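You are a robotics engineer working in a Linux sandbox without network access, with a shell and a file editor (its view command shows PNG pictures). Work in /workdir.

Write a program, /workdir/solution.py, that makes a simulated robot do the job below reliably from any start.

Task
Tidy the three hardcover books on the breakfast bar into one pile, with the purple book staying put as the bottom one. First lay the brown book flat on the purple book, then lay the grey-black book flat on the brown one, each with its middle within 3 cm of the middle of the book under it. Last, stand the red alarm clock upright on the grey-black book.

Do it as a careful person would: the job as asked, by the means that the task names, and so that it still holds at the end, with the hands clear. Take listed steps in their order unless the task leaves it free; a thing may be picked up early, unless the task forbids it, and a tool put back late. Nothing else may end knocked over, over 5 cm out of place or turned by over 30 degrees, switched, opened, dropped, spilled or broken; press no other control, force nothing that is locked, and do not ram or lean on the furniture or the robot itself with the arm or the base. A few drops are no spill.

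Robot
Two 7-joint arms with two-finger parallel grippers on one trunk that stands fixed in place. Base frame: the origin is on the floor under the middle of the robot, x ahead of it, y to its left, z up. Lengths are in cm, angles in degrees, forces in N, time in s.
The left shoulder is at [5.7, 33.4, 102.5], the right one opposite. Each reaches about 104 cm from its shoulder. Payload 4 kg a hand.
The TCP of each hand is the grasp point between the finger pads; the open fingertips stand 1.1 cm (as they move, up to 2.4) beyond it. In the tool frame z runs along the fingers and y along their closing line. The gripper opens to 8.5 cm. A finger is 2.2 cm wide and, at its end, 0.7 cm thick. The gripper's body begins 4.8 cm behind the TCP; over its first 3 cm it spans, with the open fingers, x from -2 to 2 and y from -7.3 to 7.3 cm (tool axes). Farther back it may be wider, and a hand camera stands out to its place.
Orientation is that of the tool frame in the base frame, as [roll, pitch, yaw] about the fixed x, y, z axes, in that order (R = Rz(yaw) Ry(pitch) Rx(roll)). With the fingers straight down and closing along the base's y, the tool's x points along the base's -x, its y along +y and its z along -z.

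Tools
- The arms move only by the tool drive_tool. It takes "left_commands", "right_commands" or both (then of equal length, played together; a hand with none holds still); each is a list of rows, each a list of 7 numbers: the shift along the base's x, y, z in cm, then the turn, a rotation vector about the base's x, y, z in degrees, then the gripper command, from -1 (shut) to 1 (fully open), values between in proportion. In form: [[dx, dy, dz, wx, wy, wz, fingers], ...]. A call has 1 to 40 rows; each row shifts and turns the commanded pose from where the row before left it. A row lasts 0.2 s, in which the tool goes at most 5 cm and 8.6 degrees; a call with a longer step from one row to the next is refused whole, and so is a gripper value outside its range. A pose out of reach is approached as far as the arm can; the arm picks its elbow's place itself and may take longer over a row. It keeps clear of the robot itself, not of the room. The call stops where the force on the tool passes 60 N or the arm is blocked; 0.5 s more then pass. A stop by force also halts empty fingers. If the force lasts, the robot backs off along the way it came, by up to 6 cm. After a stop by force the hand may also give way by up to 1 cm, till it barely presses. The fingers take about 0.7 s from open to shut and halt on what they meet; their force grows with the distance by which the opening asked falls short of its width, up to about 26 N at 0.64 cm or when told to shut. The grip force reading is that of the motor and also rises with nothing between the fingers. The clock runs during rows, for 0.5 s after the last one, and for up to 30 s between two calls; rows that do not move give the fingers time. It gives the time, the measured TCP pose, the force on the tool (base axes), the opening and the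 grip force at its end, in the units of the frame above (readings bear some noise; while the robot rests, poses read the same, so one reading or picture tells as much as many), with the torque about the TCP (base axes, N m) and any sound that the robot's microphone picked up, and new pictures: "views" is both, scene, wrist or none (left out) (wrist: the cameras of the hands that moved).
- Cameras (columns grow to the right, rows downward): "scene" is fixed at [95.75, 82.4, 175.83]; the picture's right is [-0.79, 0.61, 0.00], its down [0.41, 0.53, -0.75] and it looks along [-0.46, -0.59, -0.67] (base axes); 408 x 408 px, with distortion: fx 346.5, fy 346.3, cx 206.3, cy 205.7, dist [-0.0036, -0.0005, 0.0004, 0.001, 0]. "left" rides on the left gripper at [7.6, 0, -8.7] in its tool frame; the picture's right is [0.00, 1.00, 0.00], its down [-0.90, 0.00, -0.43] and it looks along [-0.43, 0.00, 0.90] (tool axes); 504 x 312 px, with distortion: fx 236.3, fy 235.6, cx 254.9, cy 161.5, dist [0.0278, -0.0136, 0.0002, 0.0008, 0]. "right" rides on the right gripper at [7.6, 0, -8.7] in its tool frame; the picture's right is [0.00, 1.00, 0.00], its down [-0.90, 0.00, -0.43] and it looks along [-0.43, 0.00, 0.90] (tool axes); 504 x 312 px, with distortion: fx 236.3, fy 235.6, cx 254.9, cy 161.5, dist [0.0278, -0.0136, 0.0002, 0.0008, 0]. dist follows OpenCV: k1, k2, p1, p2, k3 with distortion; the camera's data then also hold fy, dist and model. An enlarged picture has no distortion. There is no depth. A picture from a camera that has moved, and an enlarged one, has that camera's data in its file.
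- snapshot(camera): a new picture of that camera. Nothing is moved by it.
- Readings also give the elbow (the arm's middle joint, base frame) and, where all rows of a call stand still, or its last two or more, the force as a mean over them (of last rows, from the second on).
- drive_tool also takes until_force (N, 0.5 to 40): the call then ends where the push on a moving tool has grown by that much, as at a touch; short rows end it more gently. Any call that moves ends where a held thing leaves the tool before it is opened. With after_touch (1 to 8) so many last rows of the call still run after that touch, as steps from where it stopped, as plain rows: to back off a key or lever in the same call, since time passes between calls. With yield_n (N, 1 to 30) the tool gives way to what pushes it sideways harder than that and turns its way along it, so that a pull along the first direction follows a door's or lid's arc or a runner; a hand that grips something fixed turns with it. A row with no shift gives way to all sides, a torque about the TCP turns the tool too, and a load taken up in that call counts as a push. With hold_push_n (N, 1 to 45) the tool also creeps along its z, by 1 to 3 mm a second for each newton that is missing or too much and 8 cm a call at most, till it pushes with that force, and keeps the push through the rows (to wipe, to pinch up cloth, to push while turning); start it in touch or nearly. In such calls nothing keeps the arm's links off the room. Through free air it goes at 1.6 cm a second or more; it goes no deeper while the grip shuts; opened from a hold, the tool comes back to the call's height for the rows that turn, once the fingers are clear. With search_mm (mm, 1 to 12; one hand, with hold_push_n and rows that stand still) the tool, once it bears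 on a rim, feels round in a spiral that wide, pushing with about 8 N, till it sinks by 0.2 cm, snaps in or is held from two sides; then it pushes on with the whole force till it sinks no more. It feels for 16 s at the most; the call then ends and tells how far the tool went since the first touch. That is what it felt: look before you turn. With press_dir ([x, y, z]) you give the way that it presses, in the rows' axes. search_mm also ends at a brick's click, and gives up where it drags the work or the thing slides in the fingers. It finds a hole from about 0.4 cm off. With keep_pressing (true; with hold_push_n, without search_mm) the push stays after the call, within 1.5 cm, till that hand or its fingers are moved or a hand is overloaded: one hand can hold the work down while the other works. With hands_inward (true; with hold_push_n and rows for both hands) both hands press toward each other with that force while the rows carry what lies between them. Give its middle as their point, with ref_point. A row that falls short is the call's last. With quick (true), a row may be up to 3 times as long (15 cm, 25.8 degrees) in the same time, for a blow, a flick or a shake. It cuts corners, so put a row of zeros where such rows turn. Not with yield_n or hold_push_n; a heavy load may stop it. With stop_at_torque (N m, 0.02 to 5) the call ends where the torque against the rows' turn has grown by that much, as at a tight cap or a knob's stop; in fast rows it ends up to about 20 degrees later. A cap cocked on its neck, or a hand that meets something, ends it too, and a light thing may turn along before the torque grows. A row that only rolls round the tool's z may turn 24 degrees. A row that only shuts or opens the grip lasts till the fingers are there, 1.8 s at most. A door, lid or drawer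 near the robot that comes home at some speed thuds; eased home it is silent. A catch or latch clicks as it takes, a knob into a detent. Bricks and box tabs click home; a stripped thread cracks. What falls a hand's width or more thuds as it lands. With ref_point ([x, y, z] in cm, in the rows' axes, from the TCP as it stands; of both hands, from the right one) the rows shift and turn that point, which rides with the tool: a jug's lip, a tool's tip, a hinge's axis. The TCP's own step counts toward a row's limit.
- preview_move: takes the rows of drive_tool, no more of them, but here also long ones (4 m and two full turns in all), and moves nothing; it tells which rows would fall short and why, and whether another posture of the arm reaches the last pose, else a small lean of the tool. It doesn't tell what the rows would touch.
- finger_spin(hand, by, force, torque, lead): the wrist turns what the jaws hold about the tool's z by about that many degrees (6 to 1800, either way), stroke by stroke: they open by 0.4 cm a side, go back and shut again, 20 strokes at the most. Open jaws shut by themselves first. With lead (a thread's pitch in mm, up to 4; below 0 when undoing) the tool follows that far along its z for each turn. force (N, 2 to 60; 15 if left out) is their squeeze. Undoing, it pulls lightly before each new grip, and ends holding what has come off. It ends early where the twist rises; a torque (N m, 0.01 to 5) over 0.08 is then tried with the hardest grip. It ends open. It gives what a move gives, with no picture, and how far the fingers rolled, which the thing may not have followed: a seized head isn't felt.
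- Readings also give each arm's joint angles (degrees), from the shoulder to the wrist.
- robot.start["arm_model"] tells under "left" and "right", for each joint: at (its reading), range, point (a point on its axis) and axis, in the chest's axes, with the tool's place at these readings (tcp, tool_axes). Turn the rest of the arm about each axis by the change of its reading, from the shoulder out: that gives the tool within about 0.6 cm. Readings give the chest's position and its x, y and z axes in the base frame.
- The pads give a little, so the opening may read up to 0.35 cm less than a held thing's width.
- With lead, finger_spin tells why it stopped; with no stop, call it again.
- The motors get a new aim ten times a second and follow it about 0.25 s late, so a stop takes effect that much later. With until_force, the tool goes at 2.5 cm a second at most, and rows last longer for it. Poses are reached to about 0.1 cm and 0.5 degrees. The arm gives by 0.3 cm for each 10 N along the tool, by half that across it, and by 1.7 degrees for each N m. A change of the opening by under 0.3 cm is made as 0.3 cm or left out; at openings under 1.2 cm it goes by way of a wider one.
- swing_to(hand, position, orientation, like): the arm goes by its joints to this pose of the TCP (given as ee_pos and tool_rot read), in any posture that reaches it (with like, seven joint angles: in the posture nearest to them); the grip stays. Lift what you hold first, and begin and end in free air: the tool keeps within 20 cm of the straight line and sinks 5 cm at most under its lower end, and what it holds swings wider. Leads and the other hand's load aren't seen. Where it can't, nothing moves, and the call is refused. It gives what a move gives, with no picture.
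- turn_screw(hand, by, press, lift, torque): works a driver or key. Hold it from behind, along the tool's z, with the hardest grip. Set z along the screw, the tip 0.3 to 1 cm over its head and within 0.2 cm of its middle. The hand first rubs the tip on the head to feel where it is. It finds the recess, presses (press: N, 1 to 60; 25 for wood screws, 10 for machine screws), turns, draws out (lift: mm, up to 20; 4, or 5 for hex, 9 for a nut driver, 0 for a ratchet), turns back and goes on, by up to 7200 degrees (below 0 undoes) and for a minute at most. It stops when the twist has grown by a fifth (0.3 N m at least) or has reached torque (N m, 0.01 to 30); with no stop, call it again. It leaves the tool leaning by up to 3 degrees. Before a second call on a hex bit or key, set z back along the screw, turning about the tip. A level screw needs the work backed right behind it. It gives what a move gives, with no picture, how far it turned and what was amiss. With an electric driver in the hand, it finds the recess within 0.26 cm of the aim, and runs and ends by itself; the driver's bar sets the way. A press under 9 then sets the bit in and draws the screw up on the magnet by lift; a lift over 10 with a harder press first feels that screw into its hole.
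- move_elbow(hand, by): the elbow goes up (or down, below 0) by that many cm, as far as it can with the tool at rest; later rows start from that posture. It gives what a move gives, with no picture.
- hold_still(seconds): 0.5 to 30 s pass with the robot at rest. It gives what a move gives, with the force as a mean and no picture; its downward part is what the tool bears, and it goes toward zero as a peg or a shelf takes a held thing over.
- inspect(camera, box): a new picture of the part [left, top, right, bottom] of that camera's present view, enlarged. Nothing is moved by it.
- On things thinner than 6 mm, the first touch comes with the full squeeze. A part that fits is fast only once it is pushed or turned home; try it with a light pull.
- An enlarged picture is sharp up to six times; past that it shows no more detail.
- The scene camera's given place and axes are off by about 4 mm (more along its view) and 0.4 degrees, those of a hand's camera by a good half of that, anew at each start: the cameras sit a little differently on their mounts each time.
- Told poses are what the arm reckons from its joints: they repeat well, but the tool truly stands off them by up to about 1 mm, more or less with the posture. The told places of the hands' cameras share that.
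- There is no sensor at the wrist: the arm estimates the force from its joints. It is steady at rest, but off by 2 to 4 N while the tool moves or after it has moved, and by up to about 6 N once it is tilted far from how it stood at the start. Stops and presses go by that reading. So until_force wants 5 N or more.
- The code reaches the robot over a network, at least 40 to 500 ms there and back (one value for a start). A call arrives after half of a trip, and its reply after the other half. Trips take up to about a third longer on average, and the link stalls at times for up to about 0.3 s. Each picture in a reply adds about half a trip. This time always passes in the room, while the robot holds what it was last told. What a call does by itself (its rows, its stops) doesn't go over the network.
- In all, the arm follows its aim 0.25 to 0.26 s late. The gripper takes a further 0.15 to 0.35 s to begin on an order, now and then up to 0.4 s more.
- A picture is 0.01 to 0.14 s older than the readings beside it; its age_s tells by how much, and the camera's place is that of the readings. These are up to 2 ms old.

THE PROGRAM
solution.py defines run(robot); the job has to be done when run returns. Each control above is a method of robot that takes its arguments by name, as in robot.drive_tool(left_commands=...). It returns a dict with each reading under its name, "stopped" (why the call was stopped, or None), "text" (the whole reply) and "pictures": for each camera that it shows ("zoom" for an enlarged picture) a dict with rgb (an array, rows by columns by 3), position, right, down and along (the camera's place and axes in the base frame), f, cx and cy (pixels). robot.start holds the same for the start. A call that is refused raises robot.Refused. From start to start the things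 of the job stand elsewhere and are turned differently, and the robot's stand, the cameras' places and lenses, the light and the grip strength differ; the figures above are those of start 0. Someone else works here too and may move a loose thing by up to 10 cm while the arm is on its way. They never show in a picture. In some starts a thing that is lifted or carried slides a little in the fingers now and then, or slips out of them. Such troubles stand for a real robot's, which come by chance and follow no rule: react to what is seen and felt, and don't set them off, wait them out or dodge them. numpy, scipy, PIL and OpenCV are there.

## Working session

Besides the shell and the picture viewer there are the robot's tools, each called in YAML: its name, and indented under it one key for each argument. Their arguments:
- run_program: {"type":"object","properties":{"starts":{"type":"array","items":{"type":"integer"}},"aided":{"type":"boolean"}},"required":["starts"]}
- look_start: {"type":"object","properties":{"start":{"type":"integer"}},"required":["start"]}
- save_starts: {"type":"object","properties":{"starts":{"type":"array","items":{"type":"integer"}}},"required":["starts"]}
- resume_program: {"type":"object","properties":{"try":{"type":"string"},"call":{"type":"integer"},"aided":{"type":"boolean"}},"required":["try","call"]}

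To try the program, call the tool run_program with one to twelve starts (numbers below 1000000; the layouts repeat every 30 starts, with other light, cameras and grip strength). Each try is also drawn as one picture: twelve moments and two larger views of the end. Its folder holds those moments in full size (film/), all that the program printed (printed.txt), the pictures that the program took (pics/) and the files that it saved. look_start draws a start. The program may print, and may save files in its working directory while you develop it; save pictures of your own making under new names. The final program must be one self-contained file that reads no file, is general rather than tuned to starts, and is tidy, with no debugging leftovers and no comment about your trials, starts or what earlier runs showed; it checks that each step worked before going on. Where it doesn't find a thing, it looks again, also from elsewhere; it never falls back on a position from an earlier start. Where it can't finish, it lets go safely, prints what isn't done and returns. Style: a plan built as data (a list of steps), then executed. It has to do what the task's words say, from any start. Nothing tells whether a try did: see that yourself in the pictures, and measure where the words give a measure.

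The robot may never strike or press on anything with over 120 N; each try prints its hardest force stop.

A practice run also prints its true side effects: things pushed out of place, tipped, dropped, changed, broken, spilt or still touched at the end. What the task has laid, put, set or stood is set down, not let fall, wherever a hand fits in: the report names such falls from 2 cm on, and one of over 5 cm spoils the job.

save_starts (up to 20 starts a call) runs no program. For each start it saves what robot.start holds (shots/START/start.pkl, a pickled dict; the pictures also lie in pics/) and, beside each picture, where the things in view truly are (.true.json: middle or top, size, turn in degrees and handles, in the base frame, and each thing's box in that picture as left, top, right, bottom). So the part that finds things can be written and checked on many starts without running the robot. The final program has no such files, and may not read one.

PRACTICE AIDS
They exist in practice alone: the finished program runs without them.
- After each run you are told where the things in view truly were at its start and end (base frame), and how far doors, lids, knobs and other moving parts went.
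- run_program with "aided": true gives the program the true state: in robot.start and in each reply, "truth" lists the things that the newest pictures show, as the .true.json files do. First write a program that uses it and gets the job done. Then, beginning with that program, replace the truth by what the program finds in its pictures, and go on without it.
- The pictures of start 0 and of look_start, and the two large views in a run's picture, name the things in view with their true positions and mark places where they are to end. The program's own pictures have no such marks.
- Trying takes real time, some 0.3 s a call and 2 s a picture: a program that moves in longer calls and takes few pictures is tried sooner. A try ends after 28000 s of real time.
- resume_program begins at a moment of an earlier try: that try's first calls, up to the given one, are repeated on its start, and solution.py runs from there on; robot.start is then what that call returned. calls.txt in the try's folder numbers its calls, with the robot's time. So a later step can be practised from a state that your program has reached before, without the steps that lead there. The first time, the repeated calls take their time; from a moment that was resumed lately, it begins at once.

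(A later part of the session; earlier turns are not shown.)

run_program:
  starts: [74,75,76,77,78,79,90,91,92,93,97,49]
  aided: true

```text
start 74: the program ran to its end; ended at 200 s after 115 calls; force stops 0; side effects: none; picture: runs/033_start74/film.png
truly, at the start (base frame, cm): book middle [61.8, 29.5, 93.2], turned -46.0 degrees; book middle [61.5, 2.6, 93.0], turned 0.0 degrees; book middle [61.0, -27.0, 93.1], turned 0.0 degrees; alarm clock middle [77.6, -7.6, 99.1], turned -175.0 degrees
truly, at the end (base frame, cm): book middle [61.6, 2.6, 96.1], turned 4.0 degrees; book middle [61.5, 2.6, 93.0], turned 1.0 degrees; book middle [61.8, 2.0, 99.4], turned 3.0 degrees; alarm clock middle [61.3, 2.4, 108.6], turned -163.0 degrees
truly, parts that move: kitchen scale tare button slides from 0 (shut) to 2 (open) mm: -0 at the start, -0 to -0 on the way, -0 at the end; kitchen faucet tap lever turns from 0 (shut) to 40 (open) degrees: -0 at the start, -0 to -0 on the way, -0 at the end; kitchen faucet spout turns from 0 (shut) to 60 (open) degrees: 40 at the start, 40 to 40 on the way, 40 at the end
Done: the books are piled and the clock stands on them.

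start 75: the program ran to its end; ended at 239 s after 129 calls; force stops 0; side effects: none; picture: runs/033_start75/film.png
truly, at the start (base frame, cm): book middle [66.8, 29.5, 93.2], turned -46.0 degrees; book middle [66.5, 2.6, 93.0], turned 0.0 degrees; book middle [66.0, -27.0, 93.1], turned 0.0 degrees; alarm clock middle [79.9, -14.4, 99.1], turned 6.0 degrees
truly, at the end (base frame, cm): book middle [66.8, 2.4, 96.1], turned 2.0 degrees; book middle [66.5, 2.6, 93.0], turned 1.0 degrees; book middle [67.0, 2.4, 99.4], turned 3.0 degrees; alarm clock middle [67.8, 2.0, 108.6], turned 51.0 degrees
truly, parts that move: kitchen scale tare button slides from 0 (shut) to 2 (open) mm: -0 at the start, -0 to -0 on the way, -0 at the end; kitchen faucet tap lever turns from 0 (shut) to 40 (open) degrees: -0 at the start, -0 to -0 on the way, -0 at the end; kitchen faucet spout turns from 0 (shut) to 60 (open) degrees: 40 at the start, 40 to 40 on the way, 40 at the end
Done: the books are piled and the clock stands on them.

start 76: the program ran to its end; ended at 249 s after 158 calls; force stops 0; side effects: none; picture: runs/033_start76/film.png
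truly, at the start (base frame, cm): book middle [71.8, 24.5, 93.2], turned -46.0 degrees; book middle [71.5, -2.4, 93.0], turned 0.0 degrees; book middle [71.0, -32.0, 93.1], turned 0.0 degrees; alarm clock middle [86.7, 9.4, 99.1], turned 157.0 degrees
truly, at the end (base frame, cm): book middle [71.2, -2.4, 96.1], turned -3.0 degrees; book middle [71.5, -2.4, 93.0], turned -1.0 degrees; book middle [71.7, -2.4, 99.4], turned -6.0 degrees; alarm clock middle [71.9, -1.2, 108.6], turned 119.0 degrees
truly, parts that move: kitchen scale tare button slides from 0 (shut) to 2 (open) mm: -0 at the start, -0 to -0 on the way, -0 at the end
Trouble: not to be seen: purple book
Trouble: not to be seen: purple book
Done: the books are piled and the clock stands on them.

start 77: the program ran to its end; ended at 239 s after 117 calls; force stops 0; side effects: none; picture: runs/033_start77/film.png
truly, at the start (base frame, cm): book middle [66.8, 24.5, 93.2], turned -46.0 degrees; book middle [66.5, -2.4, 93.0], turned 0.0 degrees; book middle [66.0, -32.0, 93.1], turned 0.0 degrees; alarm clock middle [83.1, -11.2, 99.1], turned 70.0 degrees
truly, at the end (base frame, cm): book middle [66.4, -2.6, 96.1], turned 3.0 degrees; book middle [66.5, -2.4, 93.0], turned 2.0 degrees; book middle [66.2, -2.9, 99.4], turned 4.0 degrees; alarm clock middle [66.9, -3.1, 108.6], turned 70.0 degrees
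truly, parts that move: kitchen scale tare button slides from 0 (shut) to 2 (open) mm: -0 at the start, -0 to -0 on the way, -0 at the end; kitchen faucet tap lever turns from 0 (shut) to 40 (open) degrees: -0 at the start, -0 to -0 on the way, -0 at the end; kitchen faucet spout turns from 0 (shut) to 60 (open) degrees: 40 at the start, 40 to 40 on the way, 40 at the end
Done: the books are piled and the clock stands on them.

start 78: the program ran to its end; ended at 235 s after 138 calls; force stops 0; side effects: none; picture: runs/033_start78/film.png
truly, at the start (base frame, cm): book middle [66.8, 34.5, 93.2], turned -46.0 degrees; book middle [66.5, 7.6, 93.0], turned 0.0 degrees; book middle [66.0, -22.0, 93.1], turned 0.0 degrees; alarm clock middle [81.4, 16.8, 99.1], turned -137.0 degrees
truly, at the end (base frame, cm): book middle [66.3, 7.7, 96.1], turned 1.0 degrees; book middle [66.5, 7.6, 93.0], turned 0.0 degrees; book middle [66.2, 7.6, 99.4], turned 1.0 degrees; alarm clock middle [66.0, 7.5, 108.6], turned -136.0 degrees
truly, parts that move: kitchen scale tare button slides from 0 (shut) to 2 (open) mm: -0 at the start, -0 to -0 on the way, -0 at the end
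Trouble: the brown book has been moved
Done: the books are piled and the clock stands on them.

start 79: the program ran to its end; ended at 250 s after 151 calls; force stops 0; side effects: none; picture: runs/033_start79/film.png
truly, at the start (base frame, cm): book middle [71.8, 34.5, 93.2], turned -46.0 degrees; book middle [71.5, 7.6, 93.0], turned 0.0 degrees; book middle [71.0, -22.0, 93.1], turned 0.0 degrees; alarm clock middle [88.8, -1.6, 99.1], turned 165.0 degrees
truly, at the end (base frame, cm): book middle [71.9, 7.3, 96.1], turned 6.0 degrees; book middle [71.5, 7.6, 93.0], turned 3.0 degrees; book middle [71.8, 6.7, 99.4], turned 5.0 degrees; alarm clock middle [71.6, 7.0, 108.6], turned 131.0 degrees
truly, parts that move: kitchen scale tare button slides from 0 (shut) to 2 (open) mm: -0 at the start, -0 to -0 on the way, -0 at the end; kitchen faucet tap lever turns from 0 (shut) to 40 (open) degrees: -0 at the start, -0 to -0 on the way, -0 at the end; kitchen faucet spout turns from 0 (shut) to 60 (open) degrees: 40 at the start, 40 to 40 on the way, 40 at the end
Done: the books are piled and the clock stands on them.

start 90: the program ran to its end; ended at 339 s after 170 calls; force stops 0; side effects: none; picture: runs/033_start90/film.png
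truly, at the start (base frame, cm): book middle [71.8, 34.5, 93.2], turned -46.0 degrees; book middle [71.5, 7.6, 93.0], turned 0.0 degrees; book middle [71.0, -22.0, 93.1], turned 0.0 degrees; alarm clock middle [87.0, 17.7, 99.1], turned 49.0 degrees
truly, at the end (base frame, cm): book middle [71.9, 7.5, 96.1], turned 5.0 degrees; book middle [71.5, 7.6, 93.0], turned 2.0 degrees; book middle [71.7, 7.0, 99.4], turned 5.0 degrees; alarm clock middle [71.8, 6.8, 108.6], turned 53.0 degrees
truly, parts that move: kitchen scale tare button slides from 0 (shut) to 2 (open) mm: -0 at the start, -0 to -0 on the way, -0 at the end
Trouble: the brown book has been moved
Done: the books are piled and the clock stands on them.

start 91: the program ran to its end; ended at 296 s after 159 calls; force stops 0; side effects: none; picture: runs/033_start91/film.png
truly, at the start (base frame, cm): book middle [66.8, 29.5, 93.2], turned -46.0 degrees; book middle [66.5, 2.6, 93.0], turned 0.0 degrees; book middle [66.0, -27.0, 93.1], turned 0.0 degrees; alarm clock middle [85.5, 11.0, 99.1], turned 89.0 degrees
truly, at the end (base frame, cm): book middle [66.5, 2.9, 96.1], turned -1.0 degrees; book middle [66.5, 2.6, 93.0], turned -1.0 degrees; book middle [66.4, 2.8, 99.4], turned -1.0 degrees; alarm clock middle [65.9, 2.9, 108.6], turned 89.0 degrees
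truly, parts that move: kitchen scale tare button slides from 0 (shut) to 2 (open) mm: -0 at the start, -0 to -0 on the way, -0 at the end
Trouble: the brown book has slipped in the fingers
Trouble: the brown book has slipped in the fingers
Done: the books are piled and the clock stands on them.

start 92: the program ran to its end; ended at 311 s after 153 calls; force stops 0; side effects: none; picture: runs/033_start92/film.png
truly, at the start (base frame, cm): book middle [66.8, 29.5, 93.2], turned -46.0 degrees; book middle [66.5, 2.6, 93.0], turned 0.0 degrees; book middle [66.0, -27.0, 93.1], turned 0.0 degrees; alarm clock middle [84.2, -4.7, 99.1], turned 5.0 degrees
truly, at the end (base frame, cm): book middle [66.1, 2.6, 96.1], turned 2.0 degrees; book middle [66.5, 2.6, 93.0], turned 1.0 degrees; book middle [65.8, 2.3, 99.4], turned 2.0 degrees; alarm clock middle [66.3, 2.1, 108.6], turned 47.0 degrees
truly, parts that move: kitchen scale tare button slides from 0 (shut) to 2 (open) mm: -0 at the start, -0 to -0 on the way, -0 at the end; kitchen faucet tap lever turns from 0 (shut) to 40 (open) degrees: -0 at the start, -0 to -0 on the way, -0 at the end; kitchen faucet spout turns from 0 (shut) to 60 (open) degrees: 40 at the start, 40 to 40 on the way, 40 at the end
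Trouble: the brown book has been moved
Done: the books are piled and the clock stands on them.

start 93: the program ran to its end; ended at 224 s after 138 calls; force stops 0; side effects: none; picture: runs/033_start93/film.png
truly, at the start (base frame, cm): book middle [66.8, 34.5, 93.2], turned -46.0 degrees; book middle [66.5, 7.6, 93.0], turned 0.0 degrees; book middle [66.0, -22.0, 93.1], turned 0.0 degrees; alarm clock middle [84.2, 12.9, 99.1], turned 61.0 degrees
truly, at the end (base frame, cm): book middle [66.6, 8.0, 96.1], turned 1.0 degrees; book middle [66.5, 7.6, 93.0], turned -1.0 degrees; book middle [66.6, 7.5, 99.4], turned 1.0 degrees; alarm clock middle [67.1, 7.7, 108.6], turned 58.0 degrees
truly, parts that move: kitchen scale tare button slides from 0 (shut) to 2 (open) mm: -0 at the start, -0 to -0 on the way, -0 at the end
Trouble: the grey-black book has been moved
Done: the books are piled and the clock stands on them.

start 97: the program ran to its end; ended at 188 s after 115 calls; force stops 0; side effects: none; picture: runs/033_start97/film.png
truly, at the start (base frame, cm): book middle [61.8, 29.5, 93.2], turned -46.0 degrees; book middle [61.5, 2.6, 93.0], turned 0.0 degrees; book middle [61.0, -27.0, 93.1], turned 0.0 degrees; alarm clock middle [77.6, 23.9, 99.1], turned 26.0 degrees
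truly, at the end (base frame, cm): book middle [61.4, 2.8, 96.1], turned 4.0 degrees; book middle [61.5, 2.6, 93.0], turned 1.0 degrees; book middle [61.5, 2.2, 99.4], turned 4.0 degrees; alarm clock middle [61.6, 1.9, 108.6], turned 27.0 degrees
truly, parts that move: kitchen scale tare button slides from 0 (shut) to 2 (open) mm: -0 at the start, -0 to -0 on the way, -0 at the end
Done: the books are piled and the clock stands on them.

start 49: the program ran to its end; ended at 272 s after 159 calls; force stops 0; side effects: none; picture: runs/033_start49/film.png
truly, at the start (base frame, cm): book middle [71.8, 34.5, 93.2], turned -46.0 degrees; book middle [71.5, 7.6, 93.0], turned 0.0 degrees; book middle [71.0, -22.0, 93.1], turned 0.0 degrees; alarm clock middle [88.8, -1.6, 99.1], turned 165.0 degrees
truly, at the end (base frame, cm): book middle [72.2, 7.3, 96.1], turned 11.0 degrees; book middle [71.5, 7.6, 93.0], turned 4.0 degrees; book middle [72.8, 6.6, 99.4], turned 9.0 degrees; alarm clock middle [73.1, 7.3, 108.6], turned 123.0 degrees
truly, parts that move: kitchen scale tare button slides from 0 (shut) to 2 (open) mm: -0 at the start, -0 to -0 on the way, -0 at the end; kitchen faucet tap lever turns from 0 (shut) to 40 (open) degrees: -0 at the start, -0 to -0 on the way, -0 at the end; kitchen faucet spout turns from 0 (shut) to 60 (open) degrees: 40 at the start, 40 to 40 on the way, 40 at the end
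Trouble: the grey-black book has been moved
Done: the books are piled and the clock stands on them.
```

```bash
cd /workdir; ls runs | tail -30; wc -l src/*.py; cat dev/build.sh; grep -n "Trouble" runs/033_*/log.txt runs/033_*/printed.txt | head -40
```

```text
028_start61
028_start62
028_start63
029_start49
029_start62
029_start64
029_start65
029_start66
029_start67
029_start68
029_start69
029_start70
029_start71
029_start72
029_start73
030_start67
031_start67
032_start67
033_start49
033_start74
033_start75
033_start76
033_start77
033_start78
033_start79
033_start90
033_start91
033_start92
033_start93
033_start97
  122 src/a_facts.py
  275 src/b_vision.py
  226 src/c_motion.py
  136 src/d_scene.py
  413 src/e_skills.py
   48 src/f_plan.py
 1220 total
#!/bin/sh
cd /workdir
if [ "$1" = final ]; then cat src/*.py > solution.py; else cat src/*.py dev/z_log.py > solution.py; fi
python3 -m py_compile solution.py && wc -l solution.py
runs/033_start49/log.txt:88:## Trouble: the grey-black book has been moved
runs/033_start76/log.txt:39:## Trouble: not to be seen: purple book
runs/033_start76/log.txt:64:## Trouble: not to be seen: purple book
runs/033_start78/log.txt:27:## Trouble: the brown book has been moved
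runs/033_start90/log.txt:52:## Trouble: the brown book has been moved
runs/033_start91/log.txt:36:## Trouble: the brown book has slipped in the fingers
runs/033_start91/log.txt:74:## Trouble: the brown book has slipped in the fingers
runs/033_start92/log.txt:27:## Trouble: the brown book has been moved
runs/033_start93/log.txt:86:## Trouble: the grey-black book has been moved
runs/033_start49/printed.txt:1:Trouble: the grey-black book has been moved
runs/033_start76/printed.txt:1:Trouble: not to be seen: purple book
runs/033_start76/printed.txt:2:Trouble: not to be seen: purple book
runs/033_start78/printed.txt:1:Trouble: the brown book has been moved
runs/033_start90/printed.txt:1:Trouble: the brown book has been moved
runs/033_start91/printed.txt:1:Trouble: the brown book has slipped in the fingers
runs/033_start91/printed.txt:2:Trouble: the brown book has slipped in the fingers
runs/033_start92/printed.txt:1:Trouble: the brown book has been moved
runs/033_start93/printed.txt:1:Trouble: the grey-black book has been moved
```

```bash
cd /workdir; cat src/a_facts.py src/b_vision.py
```

```text
"""Pile up the three books on the breakfast bar and stand the alarm clock on top.

The books are wider than the jaws, so a level hand takes each by the spine where
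it overhangs the bar, lays it on the pile with the lower finger still in front
of the book below, and two fingertips then push it home.  The other hand looks
on from above.  The clock is carried with one finger through its handle.  After
every step both hands look at the bar again, and the first step of the plan
that does not hold yet is done next.

Lengths are in cm and angles in degrees, in the robot's base frame.
"""
from dataclasses import dataclass, replace

import cv2
import numpy as np
from scipy.optimize import least_squares, minimize
from scipy.spatial.transform import Rotation

# ---------------------------------------------------------------- the things

BAR_TOP = 91.5
BOOK_SIZE = {                    # spine to fore-edge, along the spine, thickness
    "purple": (15.5, 22.8, 2.9),
    "brown": (15.0, 22.0, 3.4),
    "grey-black": (13.6, 20.0, 3.2),
}
CLOCK_RADIUS = 4.9
CLOCK_MIDDLE = 6.45              # height of the dial's middle over the feet
CLOCK_HANDLE = 15.2              # height of the handle's crossbar
CLOCK_LEAN = 4.0                 # at rest it leans so far toward its dial
CLOCK_HEIGHT = 15.5
CLOCK_HALF = np.array([5.2, 3.2, CLOCK_HEIGHT / 2])
UP = np.array([0.0, 0.0, 1.0])


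class Trouble(Exception):
    """A step did not go as meant."""


def heading(angle):
    """The level unit vector at this angle from the base's x."""
    return np.array([np.cos(np.radians(angle)), np.sin(np.radians(angle)), 0.0])


def wrap(angle, period=360.0):
    return (angle + period / 2) % period - period / 2


@dataclass
class Book:
    """A book; `top` is the middle of its upper cover, `yaw` points from spine to fore-edge."""
    name: str
    top: np.ndarray
    yaw: float = 0.0
    roll: float = 0.0
    pitch: float = 0.0

    @property
    def size(self):
        return np.array(BOOK_SIZE[self.name])

    @property
    def axes(self):
        return Rotation.from_euler("xyz", [self.roll, self.pitch, self.yaw], degrees=True).as_matrix()

    def at(self, points):
        """Points given in the book's own axes, from `top`, in the base frame."""
        return self.top + np.asarray(points, float) @ self.axes.T

    def corners(self, grow=0.0):
        half = self.size / 2 + grow
        return self.at([[x * half[0], y * half[1], z] for z in (0, -self.size[2])
                        for x, y in ((-1, -1), (1, -1), (1, 1), (-1, 1))])

    def outline(self):
        """Points all round the upper cover."""
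        corners = self.corners()[:4]
        return np.linspace(corners, np.roll(corners, 1, 0), 40).reshape(-1, 3)


@dataclass
class Clock:
    """The clock; `foot` lies under its middle, `yaw` runs along its dial, `match` tells how well it fits the views."""
    foot: np.ndarray
    yaw: float
    match: float = 0.0
    upright: bool = True

    @property
    def axes(self):
        return np.column_stack([heading(self.yaw), heading(self.yaw + 90), UP])

    @property
    def lean(self):
        """How far the clock's lean takes it sideways for each cm of height."""
        return np.sin(np.radians(CLOCK_LEAN)) * heading(self.yaw - 90)

    @property
    def handle(self):
        """The middle of the handle's crossbar."""
        return self.foot + CLOCK_HANDLE * UP + (CLOCK_HANDLE - CLOCK_MIDDLE) * self.lean

    def corners(self):
        return self.foot + np.array([[x * CLOCK_HALF[0], y * CLOCK_HALF[1], z] for x in (-1, 1) for y in (-1, 1)
                                     for z in (0, CLOCK_HEIGHT - 2)]) @ self.axes.T

    def distance(self, points):
        """From the nearest of these points to the box round the clock; below 0 inside it."""
        beyond = np.abs((points - self.foot - CLOCK_HALF[2] * UP) @ self.axes) - CLOCK_HALF
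        return (np.linalg.norm(np.maximum(beyond, 0), axis=-1) + np.minimum(beyond.max(-1), 0)).min()


@dataclass
class Edge:
    """The bar's front: a point of it and the direction that leads onto the bar."""
    point: np.ndarray
    yaw: float

    def inside(self, points):
        return (np.asarray(points) - self.point) @ heading(self.yaw)


# ---------------------------------------------------------------- seeing

CELL = 0.4                       # grain of the plan views
BLUR = 0.13                      # by how much a cover's colour spreads past its border


def white_balance(picture):
    """The gains that take a camera's colour cast out, from the open hand's own black linkage in its picture."""
    black = np.median(picture["rgb"][265:305, np.r_[75:125, 385:435]], (0, 1)) + 1.0
    return ((black.mean() / black) ** 0.75).astype(np.float32)


class View:
    """A hand's picture with its camera; `free` marks what the fingers, this far apart, leave in sight."""

    def __init__(self, picture, gap, gains):
        self.rgb = picture["rgb"] * gains
        self.position = np.array(picture["position"], float)
        self.axes = np.array([picture["right"], picture["down"], picture["along"]], float)
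        self.focal = np.array([picture["f"], picture.get("fy", picture["f"])], float)
        self.centre = np.array([picture["cx"], picture["cy"]], float)
        self.dist = picture.get("dist", np.zeros(5))
        rows, cols = np.indices(self.rgb.shape[:2])
        outward = np.abs(cols - self.centre[0]) / self.focal[0] - 0.033 * gap
        down = (rows - self.centre[1]) / self.focal[1]
        fingers = (outward > 0) & (down > 0.04 + 0.008 * gap) & (down > 0.6 * outward - 0.05)
        self.free = (~fingers).astype(np.uint8)

    def project(self, points):
        local = (np.asarray(points, float) - self.position) @ self.axes.T
        depth = np.maximum(local[..., 2], 1e-3)
        x, y = np.clip(local[..., 0] / depth, -1.6, 1.6), np.clip(local[..., 1] / depth, -1.6, 1.6)
        k1, k2, p1, p2, k3 = self.dist
        r2 = x * x + y * y
        radial = 1 + r2 * (k1 + r2 * (k2 + r2 * k3))
        bent = [x * radial + 2 * p1 * x * y + p2 * (r2 + 2 * x * x),
                y * radial + 2 * p2 * x * y + p1 * (r2 + 2 * y * y)]
        return np.stack(bent, -1) * self.focal + self.centre

    def sample(self, points, hidden_by=()):
        """The colours at a level grid of points, and which of them can be seen past these boxes."""
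        free, level = self.free.copy(), points[..., 2].min()
        for corners in hidden_by:
            if corners[:, 2].max() > level:
                standing_out = self.project(np.maximum(corners, [-np.inf, -np.inf, level]))
                cv2.fillConvexPoly(free, cv2.convexHull(standing_out.round().astype(np.int32)), 0)
        pixels = self.project(points).astype(np.float32)
        return (cv2.remap(self.rgb, pixels, None, cv2.INTER_LINEAR),
                cv2.remap(free, pixels, None, cv2.INTER_NEAREST) > 0)


def plan_grid(middle, reach, yaw=0.0, cell=CELL):
    """A level grid of points round `middle`; its rows advance along `yaw`."""
    along, across = (np.arange(-n, n + 1) * cell for n in np.round(np.divide(reach, cell)))
    return middle + along[:, None, None] * heading(yaw) + across[None, :, None] * heading(yaw + 90)


def hue_saturation(rgb):
    hsv = cv2.cvtColor(np.clip(rgb / 255, 0, 1).astype(np.float32), cv2.COLOR_RGB2HSV)
    return wrap(hsv[..., 0]), hsv[..., 1], hsv[..., 2]


def roughness(rgb):
    """Mottling in a plan view: high on the granite, low on a cover or the floor."""
    grey = cv2.GaussianBlur(rgb.mean(-1), (0, 0), 0.6)
    detail = np.abs(grey - cv2.medianBlur(grey, 5))
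    return cv2.blur(detail / (grey + 15), (3, 3))


def cover_colour(name, rgb):
    hue, saturation, value = hue_saturation(rgb)
    if name == "purple":
        return (hue > -115) & (hue < -50) & (saturation > 0.22) & (value > 0.15)
    if name == "brown":
        return (hue > 11) & (hue < 38) & (saturation > 0.38) & (value > 0.15)
    return saturation < 0.18


def cover_evidence(name, rgb):
    """Where a plan view looks like this book's cover."""
    return cover_colour(name, rgb) & (roughness(rgb) < {"purple": np.inf, "brown": 0.03, "grey-black": 0.016}[name])


def search_book(views, guess, reach, turn, hidden_by=(), edge=None):
    """The outline near `guess` that best holds the cover's colour, and the shares of it so coloured and in sight."""
    width, length, _ = guess.size
    inner = (int(round(length / CELL)) | 1, int(round(width / CELL)) | 1)
    outer = (inner[0] + 12, inner[1] + 12)
    best = (-np.inf, guess, 0.0, 0.0)
    for swing in np.arange(-turn, turn + 1, 5):
        grid = plan_grid(guess.top, np.add(reach, (width / 2 + 3, length / 2 + 3)), guess.yaw + swing)
        on_bar = edge.inside(grid) > -1 if edge else np.ones(grid.shape[:2], bool)
        samples = [view.sample(grid, hidden_by) for view in views]
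        seen = np.any([seen for _, seen in samples], 0) & on_bar
        cover = np.any([cover_evidence(guess.name, rgb) & seen for rgb, seen in samples], 0) & on_bar
        held, visible, around = (cv2.boxFilter(image.astype(np.float32), -1, box, normalize=False) / np.prod(inner)
                                 for image, box in ((cover, inner), (seen, inner), (cover, outer)))
        offset = grid - guess.top
        score = 2 * held - 0.8 * visible - (around - held) - 0.002 * np.linalg.norm(offset, axis=-1) - 0.0005 * abs(swing)
        score[(np.abs(offset[..., :2]) > np.add(reach, CELL)).any(-1) | ~on_bar] = -np.inf
        cell = np.unravel_index(score.argmax(), score.shape)
        if score[cell] > best[0]:
            best = (score[cell], replace(guess, top=grid[cell], yaw=guess.yaw + swing), held[cell], visible[cell])
    return best[1:]


def cover_border(view, book, hidden_by=()):
    """Points where the cover ends at its fore-edge and its two ends: rays, and which side they belong to."""
    half = book.size / 2
    outward = np.arange(-1.7, 1.7, 0.05)
    rays, sides = [], []
    for axis, sign in ((0, 1), (1, 1), (1, -1)):
        along = np.arange(-half[1 - axis] + (0.8 if axis == 0 else 2.0), half[1 - axis] - 0.7, 0.6)
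        local = np.zeros((len(along), len(outward), 3))
        local[..., axis] = sign * (half[axis] + outward)
        local[..., 1 - axis] = along[:, None]
        points = book.at(local)
        rgb, seen = view.sample(points, hidden_by)
        own = rgb[:, :12].mean(1, keepdims=True)
        change = np.linalg.norm(rgb - own, axis=-1) / (np.linalg.norm(own, axis=-1) + 40)
        slope = np.gradient(cv2.GaussianBlur(change, (7, 1), 0), axis=1)
        plain = cover_colour(book.name, own)[:, 0] & (change[:, :12].max(1) < 0.08)
        for k in np.flatnonzero(plain & (change.max(1) > 0.2)):
            first = np.argmax(change[k] > 0.16)
            if first > 12 and seen[k, :first + 6].all():
                rays.append(points[k, first - 3 + slope[k, first - 3:first + 6].argmax()] - view.position)
                sides.append((axis, sign))
    return np.reshape(rays, (-1, 3)), np.reshape(sides, (-1, 2)).astype(int)


def fit_book(views, book, hidden_by=(), free=(3, 3, 0, 8, 0, 0)):
    """Draw the outline onto the cover's border.  `free` is the leeway in x, y, z, yaw, roll and pitch."""
    def posed(start, change):
        change = change * free
        return replace(start, top=start.top + change[:3], yaw=start.yaw + change[3],
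                       roll=start.roll + change[4], pitch=start.pitch + change[5])

    def misses(change):
        trial = posed(book, change)
        found = [0.1 * change]
        for view, (rays, sides) in zip(views, borders):
            origin, rays = (view.position - trial.top) @ trial.axes, rays @ trial.axes
            hits = origin - rays * origin[2] / rays[:, 2:]
            found.append(hits[np.arange(len(hits)), sides[:, 0]] * sides[:, 1] - trial.size[sides[:, 0]] / 2 - BLUR)
        return np.concatenate(found)

    change = np.zeros(6)
    for _ in range(3):
        borders = [cover_border(view, posed(book, change), hidden_by) for view in views]
        change = least_squares(misses, change, loss="soft_l1", f_scale=0.1).x
    sides = np.concatenate([sides for _, sides in borders])
    close = np.abs(misses(change)[6:]) < 0.3
    support = [int((close & (sides == side).all(1)).sum()) for side in ((0, 1), (1, 1), (1, -1))]
    return posed(book, change), support


def find_edge(views, near, books):
    """The line near this point where the light, smooth floor gives way to the dark granite, or None."""
    found = []
    for view in views:
        grid = plan_grid(np.array([near[0], view.position[1], BAR_TOP - 2]), (16, 42))
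        rgb, seen = view.sample(grid, [book.corners(0.6) for book in books])
        light = np.log(cv2.blur(rgb.mean(-1), (5, 1)) + 10)
        stone = cv2.blur(np.minimum(roughness(rgb), 0.04), (5, 5))
        rows = np.arange(8, len(grid) - 8)
        step = (np.median([light[rows - k] for k in range(1, 6)], 0) - np.median([light[rows + k] for k in range(1, 6)], 0))
        likely = (step > 0.3) & (stone[rows + 5] > 0.025) & (stone[rows - 7] < 0.025)
        likely &= np.all([seen[rows + k] for k in range(-5, 6)], 0)
        likely &= np.ptp([light[rows - k] for k in range(2, 8)], axis=0) < 0.2      # no glint on the rim
        fall = np.where(likely, light[rows - 1] - light[rows + 1], 0)
        for column in np.flatnonzero(fall.max(0) > 0.2)[::2]:
            row = rows[fall[:, column].argmax()]
            level = np.exp(light[row - 3:row + 4, column])
            drops = np.maximum(-np.diff(level), 0) ** 2
            found.append(grid[row, column] + [CELL * drops @ np.arange(-2.5, 3) / drops.sum(), 0, 0])
    if len(found) < 20:
        return None
    x, y = np.array(found)[:, :2].T
    slopes = np.tan(np.radians(np.arange(-20, 20.1, 0.5)))
    offsets = x - slopes[:, None] * y
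    agree = np.abs(offsets[:, :, None] - offsets[:, None, :]) < 0.4
    inliers = agree[np.unravel_index(agree.sum(2).argmax(), offsets.shape)]
    if inliers.sum() < 20 or np.ptp(y[inliers]) < 25:
        return None
    slope, offset = np.polyfit(y[inliers], x[inliers], 1)
    return Edge(np.array([offset, 0.0, BAR_TOP]), -np.degrees(np.arctan(slope)))


def redness(rgb):
    hue, saturation, value = hue_saturation(rgb)
    return (hue > -22) & (hue < 9) & (saturation > 0.5) & (value > 0.13)


def clock_parts():
    """The red case, the dial and the two bells as point clouds round the dial's middle: x along the dial, y back."""
    turn = np.linspace(0, 2 * np.pi, 28, endpoint=False)

    def rings(profile):
        return np.vstack([np.c_[r * np.cos(turn), np.full_like(turn, y), r * np.sin(turn)] for y, r in profile])

    case = rings([(-2.5, 4.55), (-2.0, CLOCK_RADIUS), (1.5, CLOCK_RADIUS), (2.2, 4.4), (2.7, 2.0)])
    dial = rings([(-2.4, 3.9)])
    bell = rings([(5.4, 2.0), (6.1, 1.85), (6.7, 1.0)])[:, [0, 2, 1]] + [0, -0.3, 0]
    return case, dial, [Rotation.from_euler("y", lean, degrees=True).apply(bell) for lean in (-27, 27)]


CLOCK_CASE, CLOCK_DIAL, CLOCK_BELLS = clock_parts()


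def clock_match(view, red, middle, axes):
    """Overlap, from 0 to 1, of the red in a view with that of a clock so placed."""
    def outline(points):
        pixels = view.project(middle + points @ axes.T) - corner
        return cv2.convexHull((pixels * 32 + 8).round().astype(np.int32))

    corner, wanted, free = red
    drawn = np.zeros_like(wanted)
    cv2.fillConvexPoly(drawn, outline(CLOCK_CASE), 1, shift=4)
    towards = (view.position - middle) @ axes
    hidden = [bell for bell in CLOCK_BELLS if bell.mean(0) @ towards > -0.3 * np.linalg.norm(towards) * 6]
    for part in hidden + [CLOCK_DIAL] * int(towards[1] < -2.5):
        cv2.fillConvexPoly(drawn, outline(part), 0, shift=4)
    drawn &= free
    return np.count_nonzero(drawn & wanted) / max(np.count_nonzero(drawn | wanted), 1)


def red_patch(view, middle):
    """The red round a point in a view, at twice the picture's grain: its corner, the red, and what isn't covered."""
    centre = view.project(middle)
    radius = 11 * view.focal[0] / np.linalg.norm(middle - view.position)
    corner = centre - radius
    steps = np.arange(0, 2 * radius, 0.5, dtype=np.float32) - 0.25
    pixels = (np.stack(np.meshgrid(steps, steps), -1) + corner).astype(np.float32)
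    free = cv2.remap(view.free, pixels, None, cv2.INTER_NEAREST)
    red = redness(cv2.remap(view.rgb, pixels, None, cv2.INTER_LINEAR)).astype(np.uint8) & free
    count, labels, stats, _ = cv2.connectedComponentsWithStats(cv2.morphologyEx(red, cv2.MORPH_OPEN, np.ones((3, 3))))
    areas = stats[1:, cv2.CC_STAT_AREA]
    return corner, np.isin(labels, 1 + np.flatnonzero(areas >= 0.35 * areas.max(initial=0))).astype(np.uint8), free


def spot_red(view, near, reach):
    """The middle of the largest red thing near a point, at that point's height, or None."""
    grid = plan_grid(near, reach)
    rgb, seen = view.sample(grid)
    red = (redness(rgb) & seen).astype(np.float32)
    area = cv2.boxFilter(red, -1, (27, 27), normalize=False) * CELL ** 2
    cell = np.unravel_index(area.argmax(), area.shape)
    if area[cell] < 15:
        return None
    return grid[(red > 0) & (np.linalg.norm(grid - grid[cell], axis=-1) < 7)].mean(0)


def fit_clock(views, foot):
    """The clock near `foot`, standing or lying, that best explains the red in these views."""
    patches = [red_patch(view, foot + CLOCK_MIDDLE * UP) for view in views]

    def fit(tilt, height, turns):
        def mismatch(pose):
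            middle = foot + [pose[0], pose[1], height]
            axes = Rotation.from_euler("xz", [tilt, pose[2] * 15], degrees=True).as_matrix()
            return 1 - np.mean([clock_match(view, red, middle, axes) for view, red in zip(views, patches)])

        def descend(start, step, calls):
            options = {"initial_simplex": np.vstack([start, start + step * np.eye(3)]), "maxfev": calls}
            return minimize(mismatch, start, method="Nelder-Mead", options=options)

        rough = sorted((descend(np.array([0.0, 0.0, turn / 15]), 1.0, 30) for turn in turns), key=lambda r: r.fun)
        best = min((descend(result.x, 0.4, 70) for result in rough[:3]), key=lambda r: r.fun)
        return Clock(foot + [best.x[0], best.x[1], 0], wrap(best.x[2] * 15), 1 - best.fun, tilt == 0)

    standing = fit(0, CLOCK_MIDDLE, range(0, 360, 30))
    if standing.match > 0.7:
        return standing
    lying = max((fit(tilt, 2.6, range(0, 360, 120)) for tilt in (-90, 90)), key=lambda clock: clock.match)
    return lying if lying.match > standing.match + 0.1 else standing
```

```bash
cd /workdir; cat src/c_motion.py src/d_scene.py
```

```text
# ---------------------------------------------------------------- moving

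SIDE = {"left": 1, "right": -1}
OTHER = {"left": "right", "right": "left"}
SHOULDER = np.array([5.7, 33.4, 102.5])
WRIST_BACK = 31.0                # from the TCP to the wrist's middle
EASY_REACH = (36.0, 64.0)        # from the shoulder to the wrist
LIFTING_REACH = 72.0             # from the shoulder to the hand's middle; farther out a book is too heavy
EASY_POSTURE = [20, 15, 0, 65, 10, 75, -18]      # elbow up, wrist unrolled
EASY_LEEWAY = [35, 30, 25, 45, 45, 45, 45]
FULL_GAP = 8.5
FINGER_HALF = 1.1                # half a finger's width


@dataclass
class Pose:
    """A pose of the TCP."""
    point: np.ndarray
    axes: np.ndarray

    def shifted(self, by):
        return Pose(self.point + by, self.axes)

    def back(self, distance):
        return self.shifted(-distance * self.axes[:, 2])

    def at_height(self, z):
        return self.shifted((z - self.point[2]) * UP)

    def turned(self, angle, pivot):
        """Turned about the plumb line through a point."""
        spin = Rotation.from_euler("z", angle, degrees=True).as_matrix()
        return Pose(pivot + spin @ (self.point - pivot), spin @ self.axes)

    def toward(self, other, share):
        shift, turn = difference(self, other)
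        return Pose(self.point + share * shift, Rotation.from_rotvec(share * turn, degrees=True).as_matrix() @ self.axes)

    @property
    def azimuth(self):
        return np.degrees(np.arctan2(self.axes[1, 2], self.axes[0, 2]))


def pointing(azimuth, dip, roll=0.0):
    """Tool axes with the fingers dipping this far below level; at roll 0 the camera is on top."""
    return Rotation.from_euler("ZYZ", [azimuth, 90 + dip, 180 + roll], degrees=True).as_matrix()


def tip_ahead(gap):
    """How far the fingertips stand beyond the TCP at this opening."""
    return np.interp(gap, [0, 3.4, 5.5, FULL_GAP], [2.4, 2.2, 1.9, 1.1])


def hand_points(pose, gap):
    """Points on the outside of a hand's fingers, their linkage and its camera."""
    rings = [(FINGER_HALF, gap / 2, tip_ahead(gap)), (FINGER_HALF, gap / 2 + 0.7, tip_ahead(gap)),
             (FINGER_HALF, gap / 2 + 1.3, -1.0), (1.5, gap / 2 + 3.0, -3.0), (2.0, 7.3, -6.0), (2.0, 3.5, -6.0)]
    local = [[a * x, b * y, z] for x, y, z in rings for a in (-1, 1) for b in (-1, 1)]
    local += [[x, y, z] for x in (5.6, 9.6) for y in (-2.3, 2.3) for z in (-7.0, -11.0)]
    return pose.point + np.array(local) @ pose.axes.T


def strain(hand, pose):
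    """By how much a pose lies outside the arm's easy reach."""
    span = np.linalg.norm(pose.back(WRIST_BACK).point - SHOULDER * [1, SIDE[hand], 1])
    return max(0.0, EASY_REACH[0] - span, span - EASY_REACH[1])


def overreach(hand, pose):
    """By how much a hand is too far out to lift a book."""
    return max(0.0, np.linalg.norm((pose.back(WRIST_BACK / 2).point - SHOULDER * [1, SIDE[hand], 1])[:2]) - LIFTING_REACH)


def refuge(hand, post):
    """A pose back from a post, where an arm has room to swing."""
    return post.shifted([-12, 8 * SIDE[hand], 3])


def difference(start, end):
    """The shift and the rotation vector from one pose to another."""
    return end.point - start.point, Rotation.from_matrix(end.axes @ start.axes.T).as_rotvec(degrees=True)


class Arms:
    """The two arms, driven from pose to pose."""

    def __init__(self, robot):
        self.robot = robot
        self.reading = robot.start
        self.aim = {hand: self.pose(hand) for hand in SIDE}
        self.opening = {hand: FULL_GAP for hand in SIDE}
        self.gains = {}

    def pose(self, hand):
        axes = Rotation.from_euler("xyz", self.reading[hand + "_tool_rot"], degrees=True).as_matrix()
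        return Pose(np.array(self.reading[hand + "_ee_pos"], float), axes)

    def gap(self, hand):
        return self.reading[hand + "_finger_gap"]

    def view(self, hand):
        picture = self.robot.snapshot(camera=hand)["pictures"][hand]
        return View(picture, self.gap(hand), self.gains.setdefault(hand, white_balance(picture)))

    def outlines(self, hand):
        """The corners of boxes round a hand, its wrist and its forearm."""
        pose, cube = self.pose(hand), np.array(list(np.ndindex(2, 2, 2))) * 11.0 - 5.5
        palm, wrist = pose.back(12).point, pose.back(WRIST_BACK).point
        return [np.vstack([hand_points(pose, self.gap(hand)), palm + cube]), np.vstack([palm + cube, wrist + cube]),
                np.vstack([wrist + cube, self.reading[hand + "_elbow"] + cube])]

    def play(self, steps, **options):
        """Play each hand's rows together, in as many calls as they need."""
        count = max(map(len, steps.values()))
        rows = {hand: [[*map(float, step), float(2 * self.opening[hand] / FULL_GAP - 1)]
                       for step in own + [np.zeros(6)] * (count - len(own))] for hand, own in steps.items()}
        for first in range(0, count, 40):
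            self.reading = self.robot.drive_tool(
                **{hand + "_commands": own[first:first + 40] for hand, own in rows.items()}, **options)
            if self.reading["stopped"]:
                return

    def is_at(self, hand, pose):
        shift, turn = map(np.linalg.norm, difference(self.pose(hand), pose))
        return shift < 0.8 and turn < 4 and not self.reading["stopped"]

    def follow(self, paths, step=4.0, **options):
        """Take each hand through its poses; tell whether all arrived without a stop."""
        steps = {}
        for hand, path in paths.items():
            steps[hand] = []
            for start, end in zip([self.aim[hand], *path], path):
                shift, turn = difference(start, end)
                count = int(max(np.linalg.norm(shift) / step, np.linalg.norm(turn) / min(8.0, 3 * step))) + 1
                steps[hand] += [np.r_[shift, turn] / count] * count
        self.play(steps, **options)
        if not self.reading["stopped"] and not all(self.is_at(hand, path[-1]) for hand, path in paths.items()):
            self.play({hand: [np.zeros(6)] * 8 for hand in paths})
        for hand, path in paths.items():
            self.aim[hand] = path[-1] if self.is_at(hand, path[-1]) else self.pose(hand)
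        return all(self.aim[hand] is path[-1] for hand, path in paths.items())

    def move(self, hand, *path, step=4.0):
        """Go from pose to pose; where the arm falls behind with nothing in its way, go on more slowly."""
        for pose in path:
            if self.follow({hand: [pose]}, step):
                continue
            lagged = "blocked" in (self.reading["stopped"] or "blocked") and np.linalg.norm(self.reading[hand + "_ft_force"]) < 14
            if not (lagged and self.follow({hand: [pose]}, step / 3)):
                raise Trouble(f"the {hand} hand did not get where it was sent")

    def feel(self, hand, pose, force, step=0.5):
        """Go slowly to a pose or to the first touch; tell whether the way was free."""
        start = self.aim[hand]
        if self.follow({hand: [pose]}, step, until_force=force):
            return True
        if "row's line" in (self.reading["stopped"] or ""):
            way = pose.point - start.point
            self.aim[hand] = start.toward(pose, (self.pose(hand).point - start.point) @ way / (way @ way))
        return False

    def bear_on(self, hand, pose, force):
        """Go slowly toward a pose, up to a touch that the hand can't get past; tell whether there is one."""
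        way = pose.point - self.aim[hand].point
        way /= max(np.linalg.norm(way), 0.1)
        for _ in range(8):
            if self.feel(hand, pose, force, 0.3):
                break
            touch = self.aim[hand]
            self.feel(hand, touch.shifted(0.7 * way), force, 0.3)
            if (self.pose(hand).point - touch.point) @ way < 0.4:
                self.follow({hand: [touch]})
                return True
        return False

    def set_down(self, hand, depth, force):
        """Lower what a hand holds, by `depth` at most; tell whether something bears it."""
        return self.bear_on(hand, self.aim[hand].shifted(-depth * UP), force)

    def open_to(self, hand, gap):
        if gap != self.opening[hand]:
            self.opening[hand] = gap
            self.play({hand: [np.zeros(6)] * 4})

    def swing(self, hand, pose):
        """Go by the joints to a pose in free air, into the posture that leaves every joint room."""
        angles = Rotation.from_matrix(pose.axes).as_euler("xyz", degrees=True)
        try:
            self.reading = self.robot.swing_to(hand=hand, position=pose.point.tolist(), orientation=angles.tolist(),
                                               like=EASY_POSTURE)
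        except self.robot.Refused:
            return False
        self.aim[hand] = self.pose(hand)
        return True

    def unroll(self, hand):
        """Bring the camera to the front by half a roll away from the wrist's limit."""
        model, pose = self.robot.start["arm_model"][hand], self.aim[hand]
        sense = np.sign(np.dot(model["axis"][6], model["tool_axes"][2]) * self.reading[hand + "_joint angles"][6])
        rolls = Rotation.from_euler("z", [[-90 * sense], [-180 * sense]], degrees=True).as_matrix()
        self.follow({hand: [Pose(pose.point, pose.axes @ roll) for roll in rolls]})

    def face_forward(self, hand, post):
        """Turn a hand whose camera is at the back, on its way to a post."""
        if self.aim[hand].axes[0, 0] < -0.5 and not self.swing(hand, refuge(hand, post)):
            self.unroll(hand)

    def is_at_ease(self, hand):
        return bool((np.abs(np.subtract(self.reading[hand + "_joint angles"], EASY_POSTURE)) < EASY_LEEWAY).all())

    def ease(self, hand, post):
        """Bring an arm into its easy posture, well back from the things on the bar, and the hand to a post."""
        self.follow({hand: [refuge(hand, post)]})
        self.swing(hand, refuge(hand, post))
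        self.follow({hand: [post]})

    def take_posts(self, posts):
        """Bring both hands, open, to poses over the bar's front."""
        self.aim = {hand: self.pose(hand) for hand in SIDE}
        self.opening = {hand: FULL_GAP for hand in SIDE}
        self.follow({hand: [post] for hand, post in posts.items()})
        for hand, post in posts.items():
            if self.aim[hand] is not post:
                self.ease(hand, post)


# ---------------------------------------------------------------- keeping track

PILE = ("purple", "brown", "grey-black")
BAR_AREA = (np.array([72.0, 0.0, BAR_TOP]), (26, 52))     # middle and reach of a search of the whole bar
LOOKOUT_HEIGHT = 124.0


def lookout(x, y, dip=60.0):
    """The pose from which a hand's camera looks down on the bar's front at this place."""
    return Pose(np.array([x - 3.0, y, LOOKOUT_HEIGHT]), pointing(0, dip))


def over(point, book, margin=0.0):
    """Whether a point lies above a book's cover."""
    return bool((np.abs((point - book.top) @ book.axes)[:2] < book.size[:2] / 2 - margin).all())


def track_book(views, guess, reach=(14, 14), turn=30, hidden_by=(), edge=None):
    """The book as these views show it, at a guess or near it, or None."""
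    found, held, visible = search_book(views, guess, reach, turn, hidden_by, edge)
    starts = [guess, found] if held > max(0.1, 0.5 * visible) else [guess]
    book, support = max((fit_book(views, start, hidden_by) for start in starts), key=lambda fit: sum(fit[1]))
    return book if support[0] >= 10 and max(support[1:]) >= 6 else None


class Scene:
    """Where the things were last seen."""

    def __init__(self, arms):
        self.arms = arms
        self.books = {}
        self.edge = None
        self.clock = None

    def post(self, hand, aside=20.0):
        """A hand's lookout beside the pile."""
        pile = self.books["purple"].top
        front = pile[0] - self.edge.inside(pile) if self.edge else pile[0] - 5
        return lookout(front, pile[1] + SIDE[hand] * aside)

    def side_post(self, hand):
        """A lookout that leaves the pile to the other hand and leans to keep it in sight."""
        post = self.post(hand, 30.0)
        return Pose(post.point, Rotation.from_euler("x", -20 * SIDE[hand], degrees=True).as_matrix() @ post.axes)

    def views_from(self, poses):
        self.arms.take_posts(poses)
        return [self.arms.view(hand) for hand in poses]

    def first_look(self):
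        """Find the purple book, and from there the bar's edge."""
        middle, reach = BAR_AREA
        guess = Book("purple", middle + BOOK_SIZE["purple"][2] * UP)
        for x, aside in ((57, 22), (50, 28), (66, 18)):
            posts = {hand: lookout(x, SIDE[hand] * aside, 52) for hand in SIDE}
            for hand, post in posts.items():
                self.arms.face_forward(hand, post)
            purple = track_book(self.views_from(posts), guess, reach)
            if purple:
                self.books["purple"] = purple
                break
        else:
            raise Trouble("the purple book is not to be seen")
        for aside, nearer in ((20, 0), (26, 6), (16, -4)):
            views = self.views_from({hand: self.post(hand, aside).shifted([-nearer, 0, 0]) for hand in SIDE})
            self.edge = find_edge(views, purple.top - [12, 0, 0], [purple])
            if self.edge:
                return
        raise Trouble("the bar's edge is not to be seen")

    def level_under(self, name, point):
        """The height of what lies under a point, of the bar and the books that come before this one."""
        before = PILE[:PILE.index(name)] if name in PILE else PILE
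        return max([BAR_TOP] + [self.books[other].top[2] for other in before
                                if other in self.books and over(point, self.books[other])])

    def covers(self, name):
        """The outlines of the things that may hide this book."""
        shapes = [self.books[other].corners(0.3) for other in PILE[PILE.index(name) + 1:] if other in self.books]
        return shapes + ([self.clock.corners()] if self.clock else [])

    def is_covered(self, name):
        return name in self.books and any(over(self.books[other].top, self.books[name])
                                          for other in PILE[PILE.index(name) + 1:] if other in self.books)

    def settled(self, book):
        """A book lowered or raised onto what lies under its middle."""
        return replace(book, top=np.r_[book.top[:2], self.level_under(book.name, book.top) + book.size[2]])

    def update_book(self, views, name, anywhere=False, behind=()):
        """Find a book again, near its last place or else anywhere; tell whether it is accounted for."""
        hidden_by, last = [*self.covers(name), *behind], name in self.books and self.settled(self.books[name])
        book = last and track_book(views, last, hidden_by=hidden_by, edge=self.edge)
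        if self.is_covered(name):
            if not book and anywhere:
                found, held, visible = search_book(views, last, (12, 12), 20, hidden_by)
                _, held_before, visible_before = search_book(views, last, (0, 0), 0, hidden_by)
                book = visible_before - held_before > visible - held + 0.15 and found
            book = book if book and np.linalg.norm(book.top - last.top) > 1.5 else last
        elif anywhere and not book:
            middle, reach = BAR_AREA
            book = track_book(views, Book(name, middle + BOOK_SIZE[name][2] * UP, self.edge.yaw), reach, 90, hidden_by, self.edge)
        if book and abs(self.settled(book).top[2] - book.top[2]) > 0.3:
            book = track_book(views, self.settled(book), (7, 7), 10, hidden_by, self.edge)
        if book:
            self.books[name] = book
        return bool(book)

    def update_clock(self, views, reach=14):
        """Find the clock again; tell whether it was seen."""
        searches = [(self.clock.foot, (reach, reach))] if self.clock else []
        for foot, span in searches + [(BAR_AREA[0] + [10, 0, 0], BAR_AREA[1])]:
            spots = [spot_red(view, foot + CLOCK_MIDDLE * UP, span) for view in views]
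            sights = [(view, spot) for view, spot in zip(views, spots) if spot is not None]
            if sights:
                spot = np.mean([spot for _, spot in sights], 0)
                spot[2] = self.level_under("clock", spot)
                clock = fit_clock([view for view, _ in sights], spot)
                if clock.match > 0.4:
                    self.clock = clock
                    return True
        return False

    def survey(self):
        """Take both hands to their lookouts and find everything, from other places too if need be."""
        if self.edge is None:
            self.first_look()
        for aside, dip in ((20, 60), (30, 45), (17, 70)):
            views = self.views_from({hand: replace(self.post(hand, aside), axes=pointing(0, dip)) for hand in SIDE})
            missing = [] if self.update_clock(views) else ["alarm clock"]
            missing += [name + " book" for name in reversed(PILE) if not self.update_book(views, name, anywhere=True)]
            if not missing:
                return
        raise Trouble("not to be seen: " + ", ".join(missing))
```

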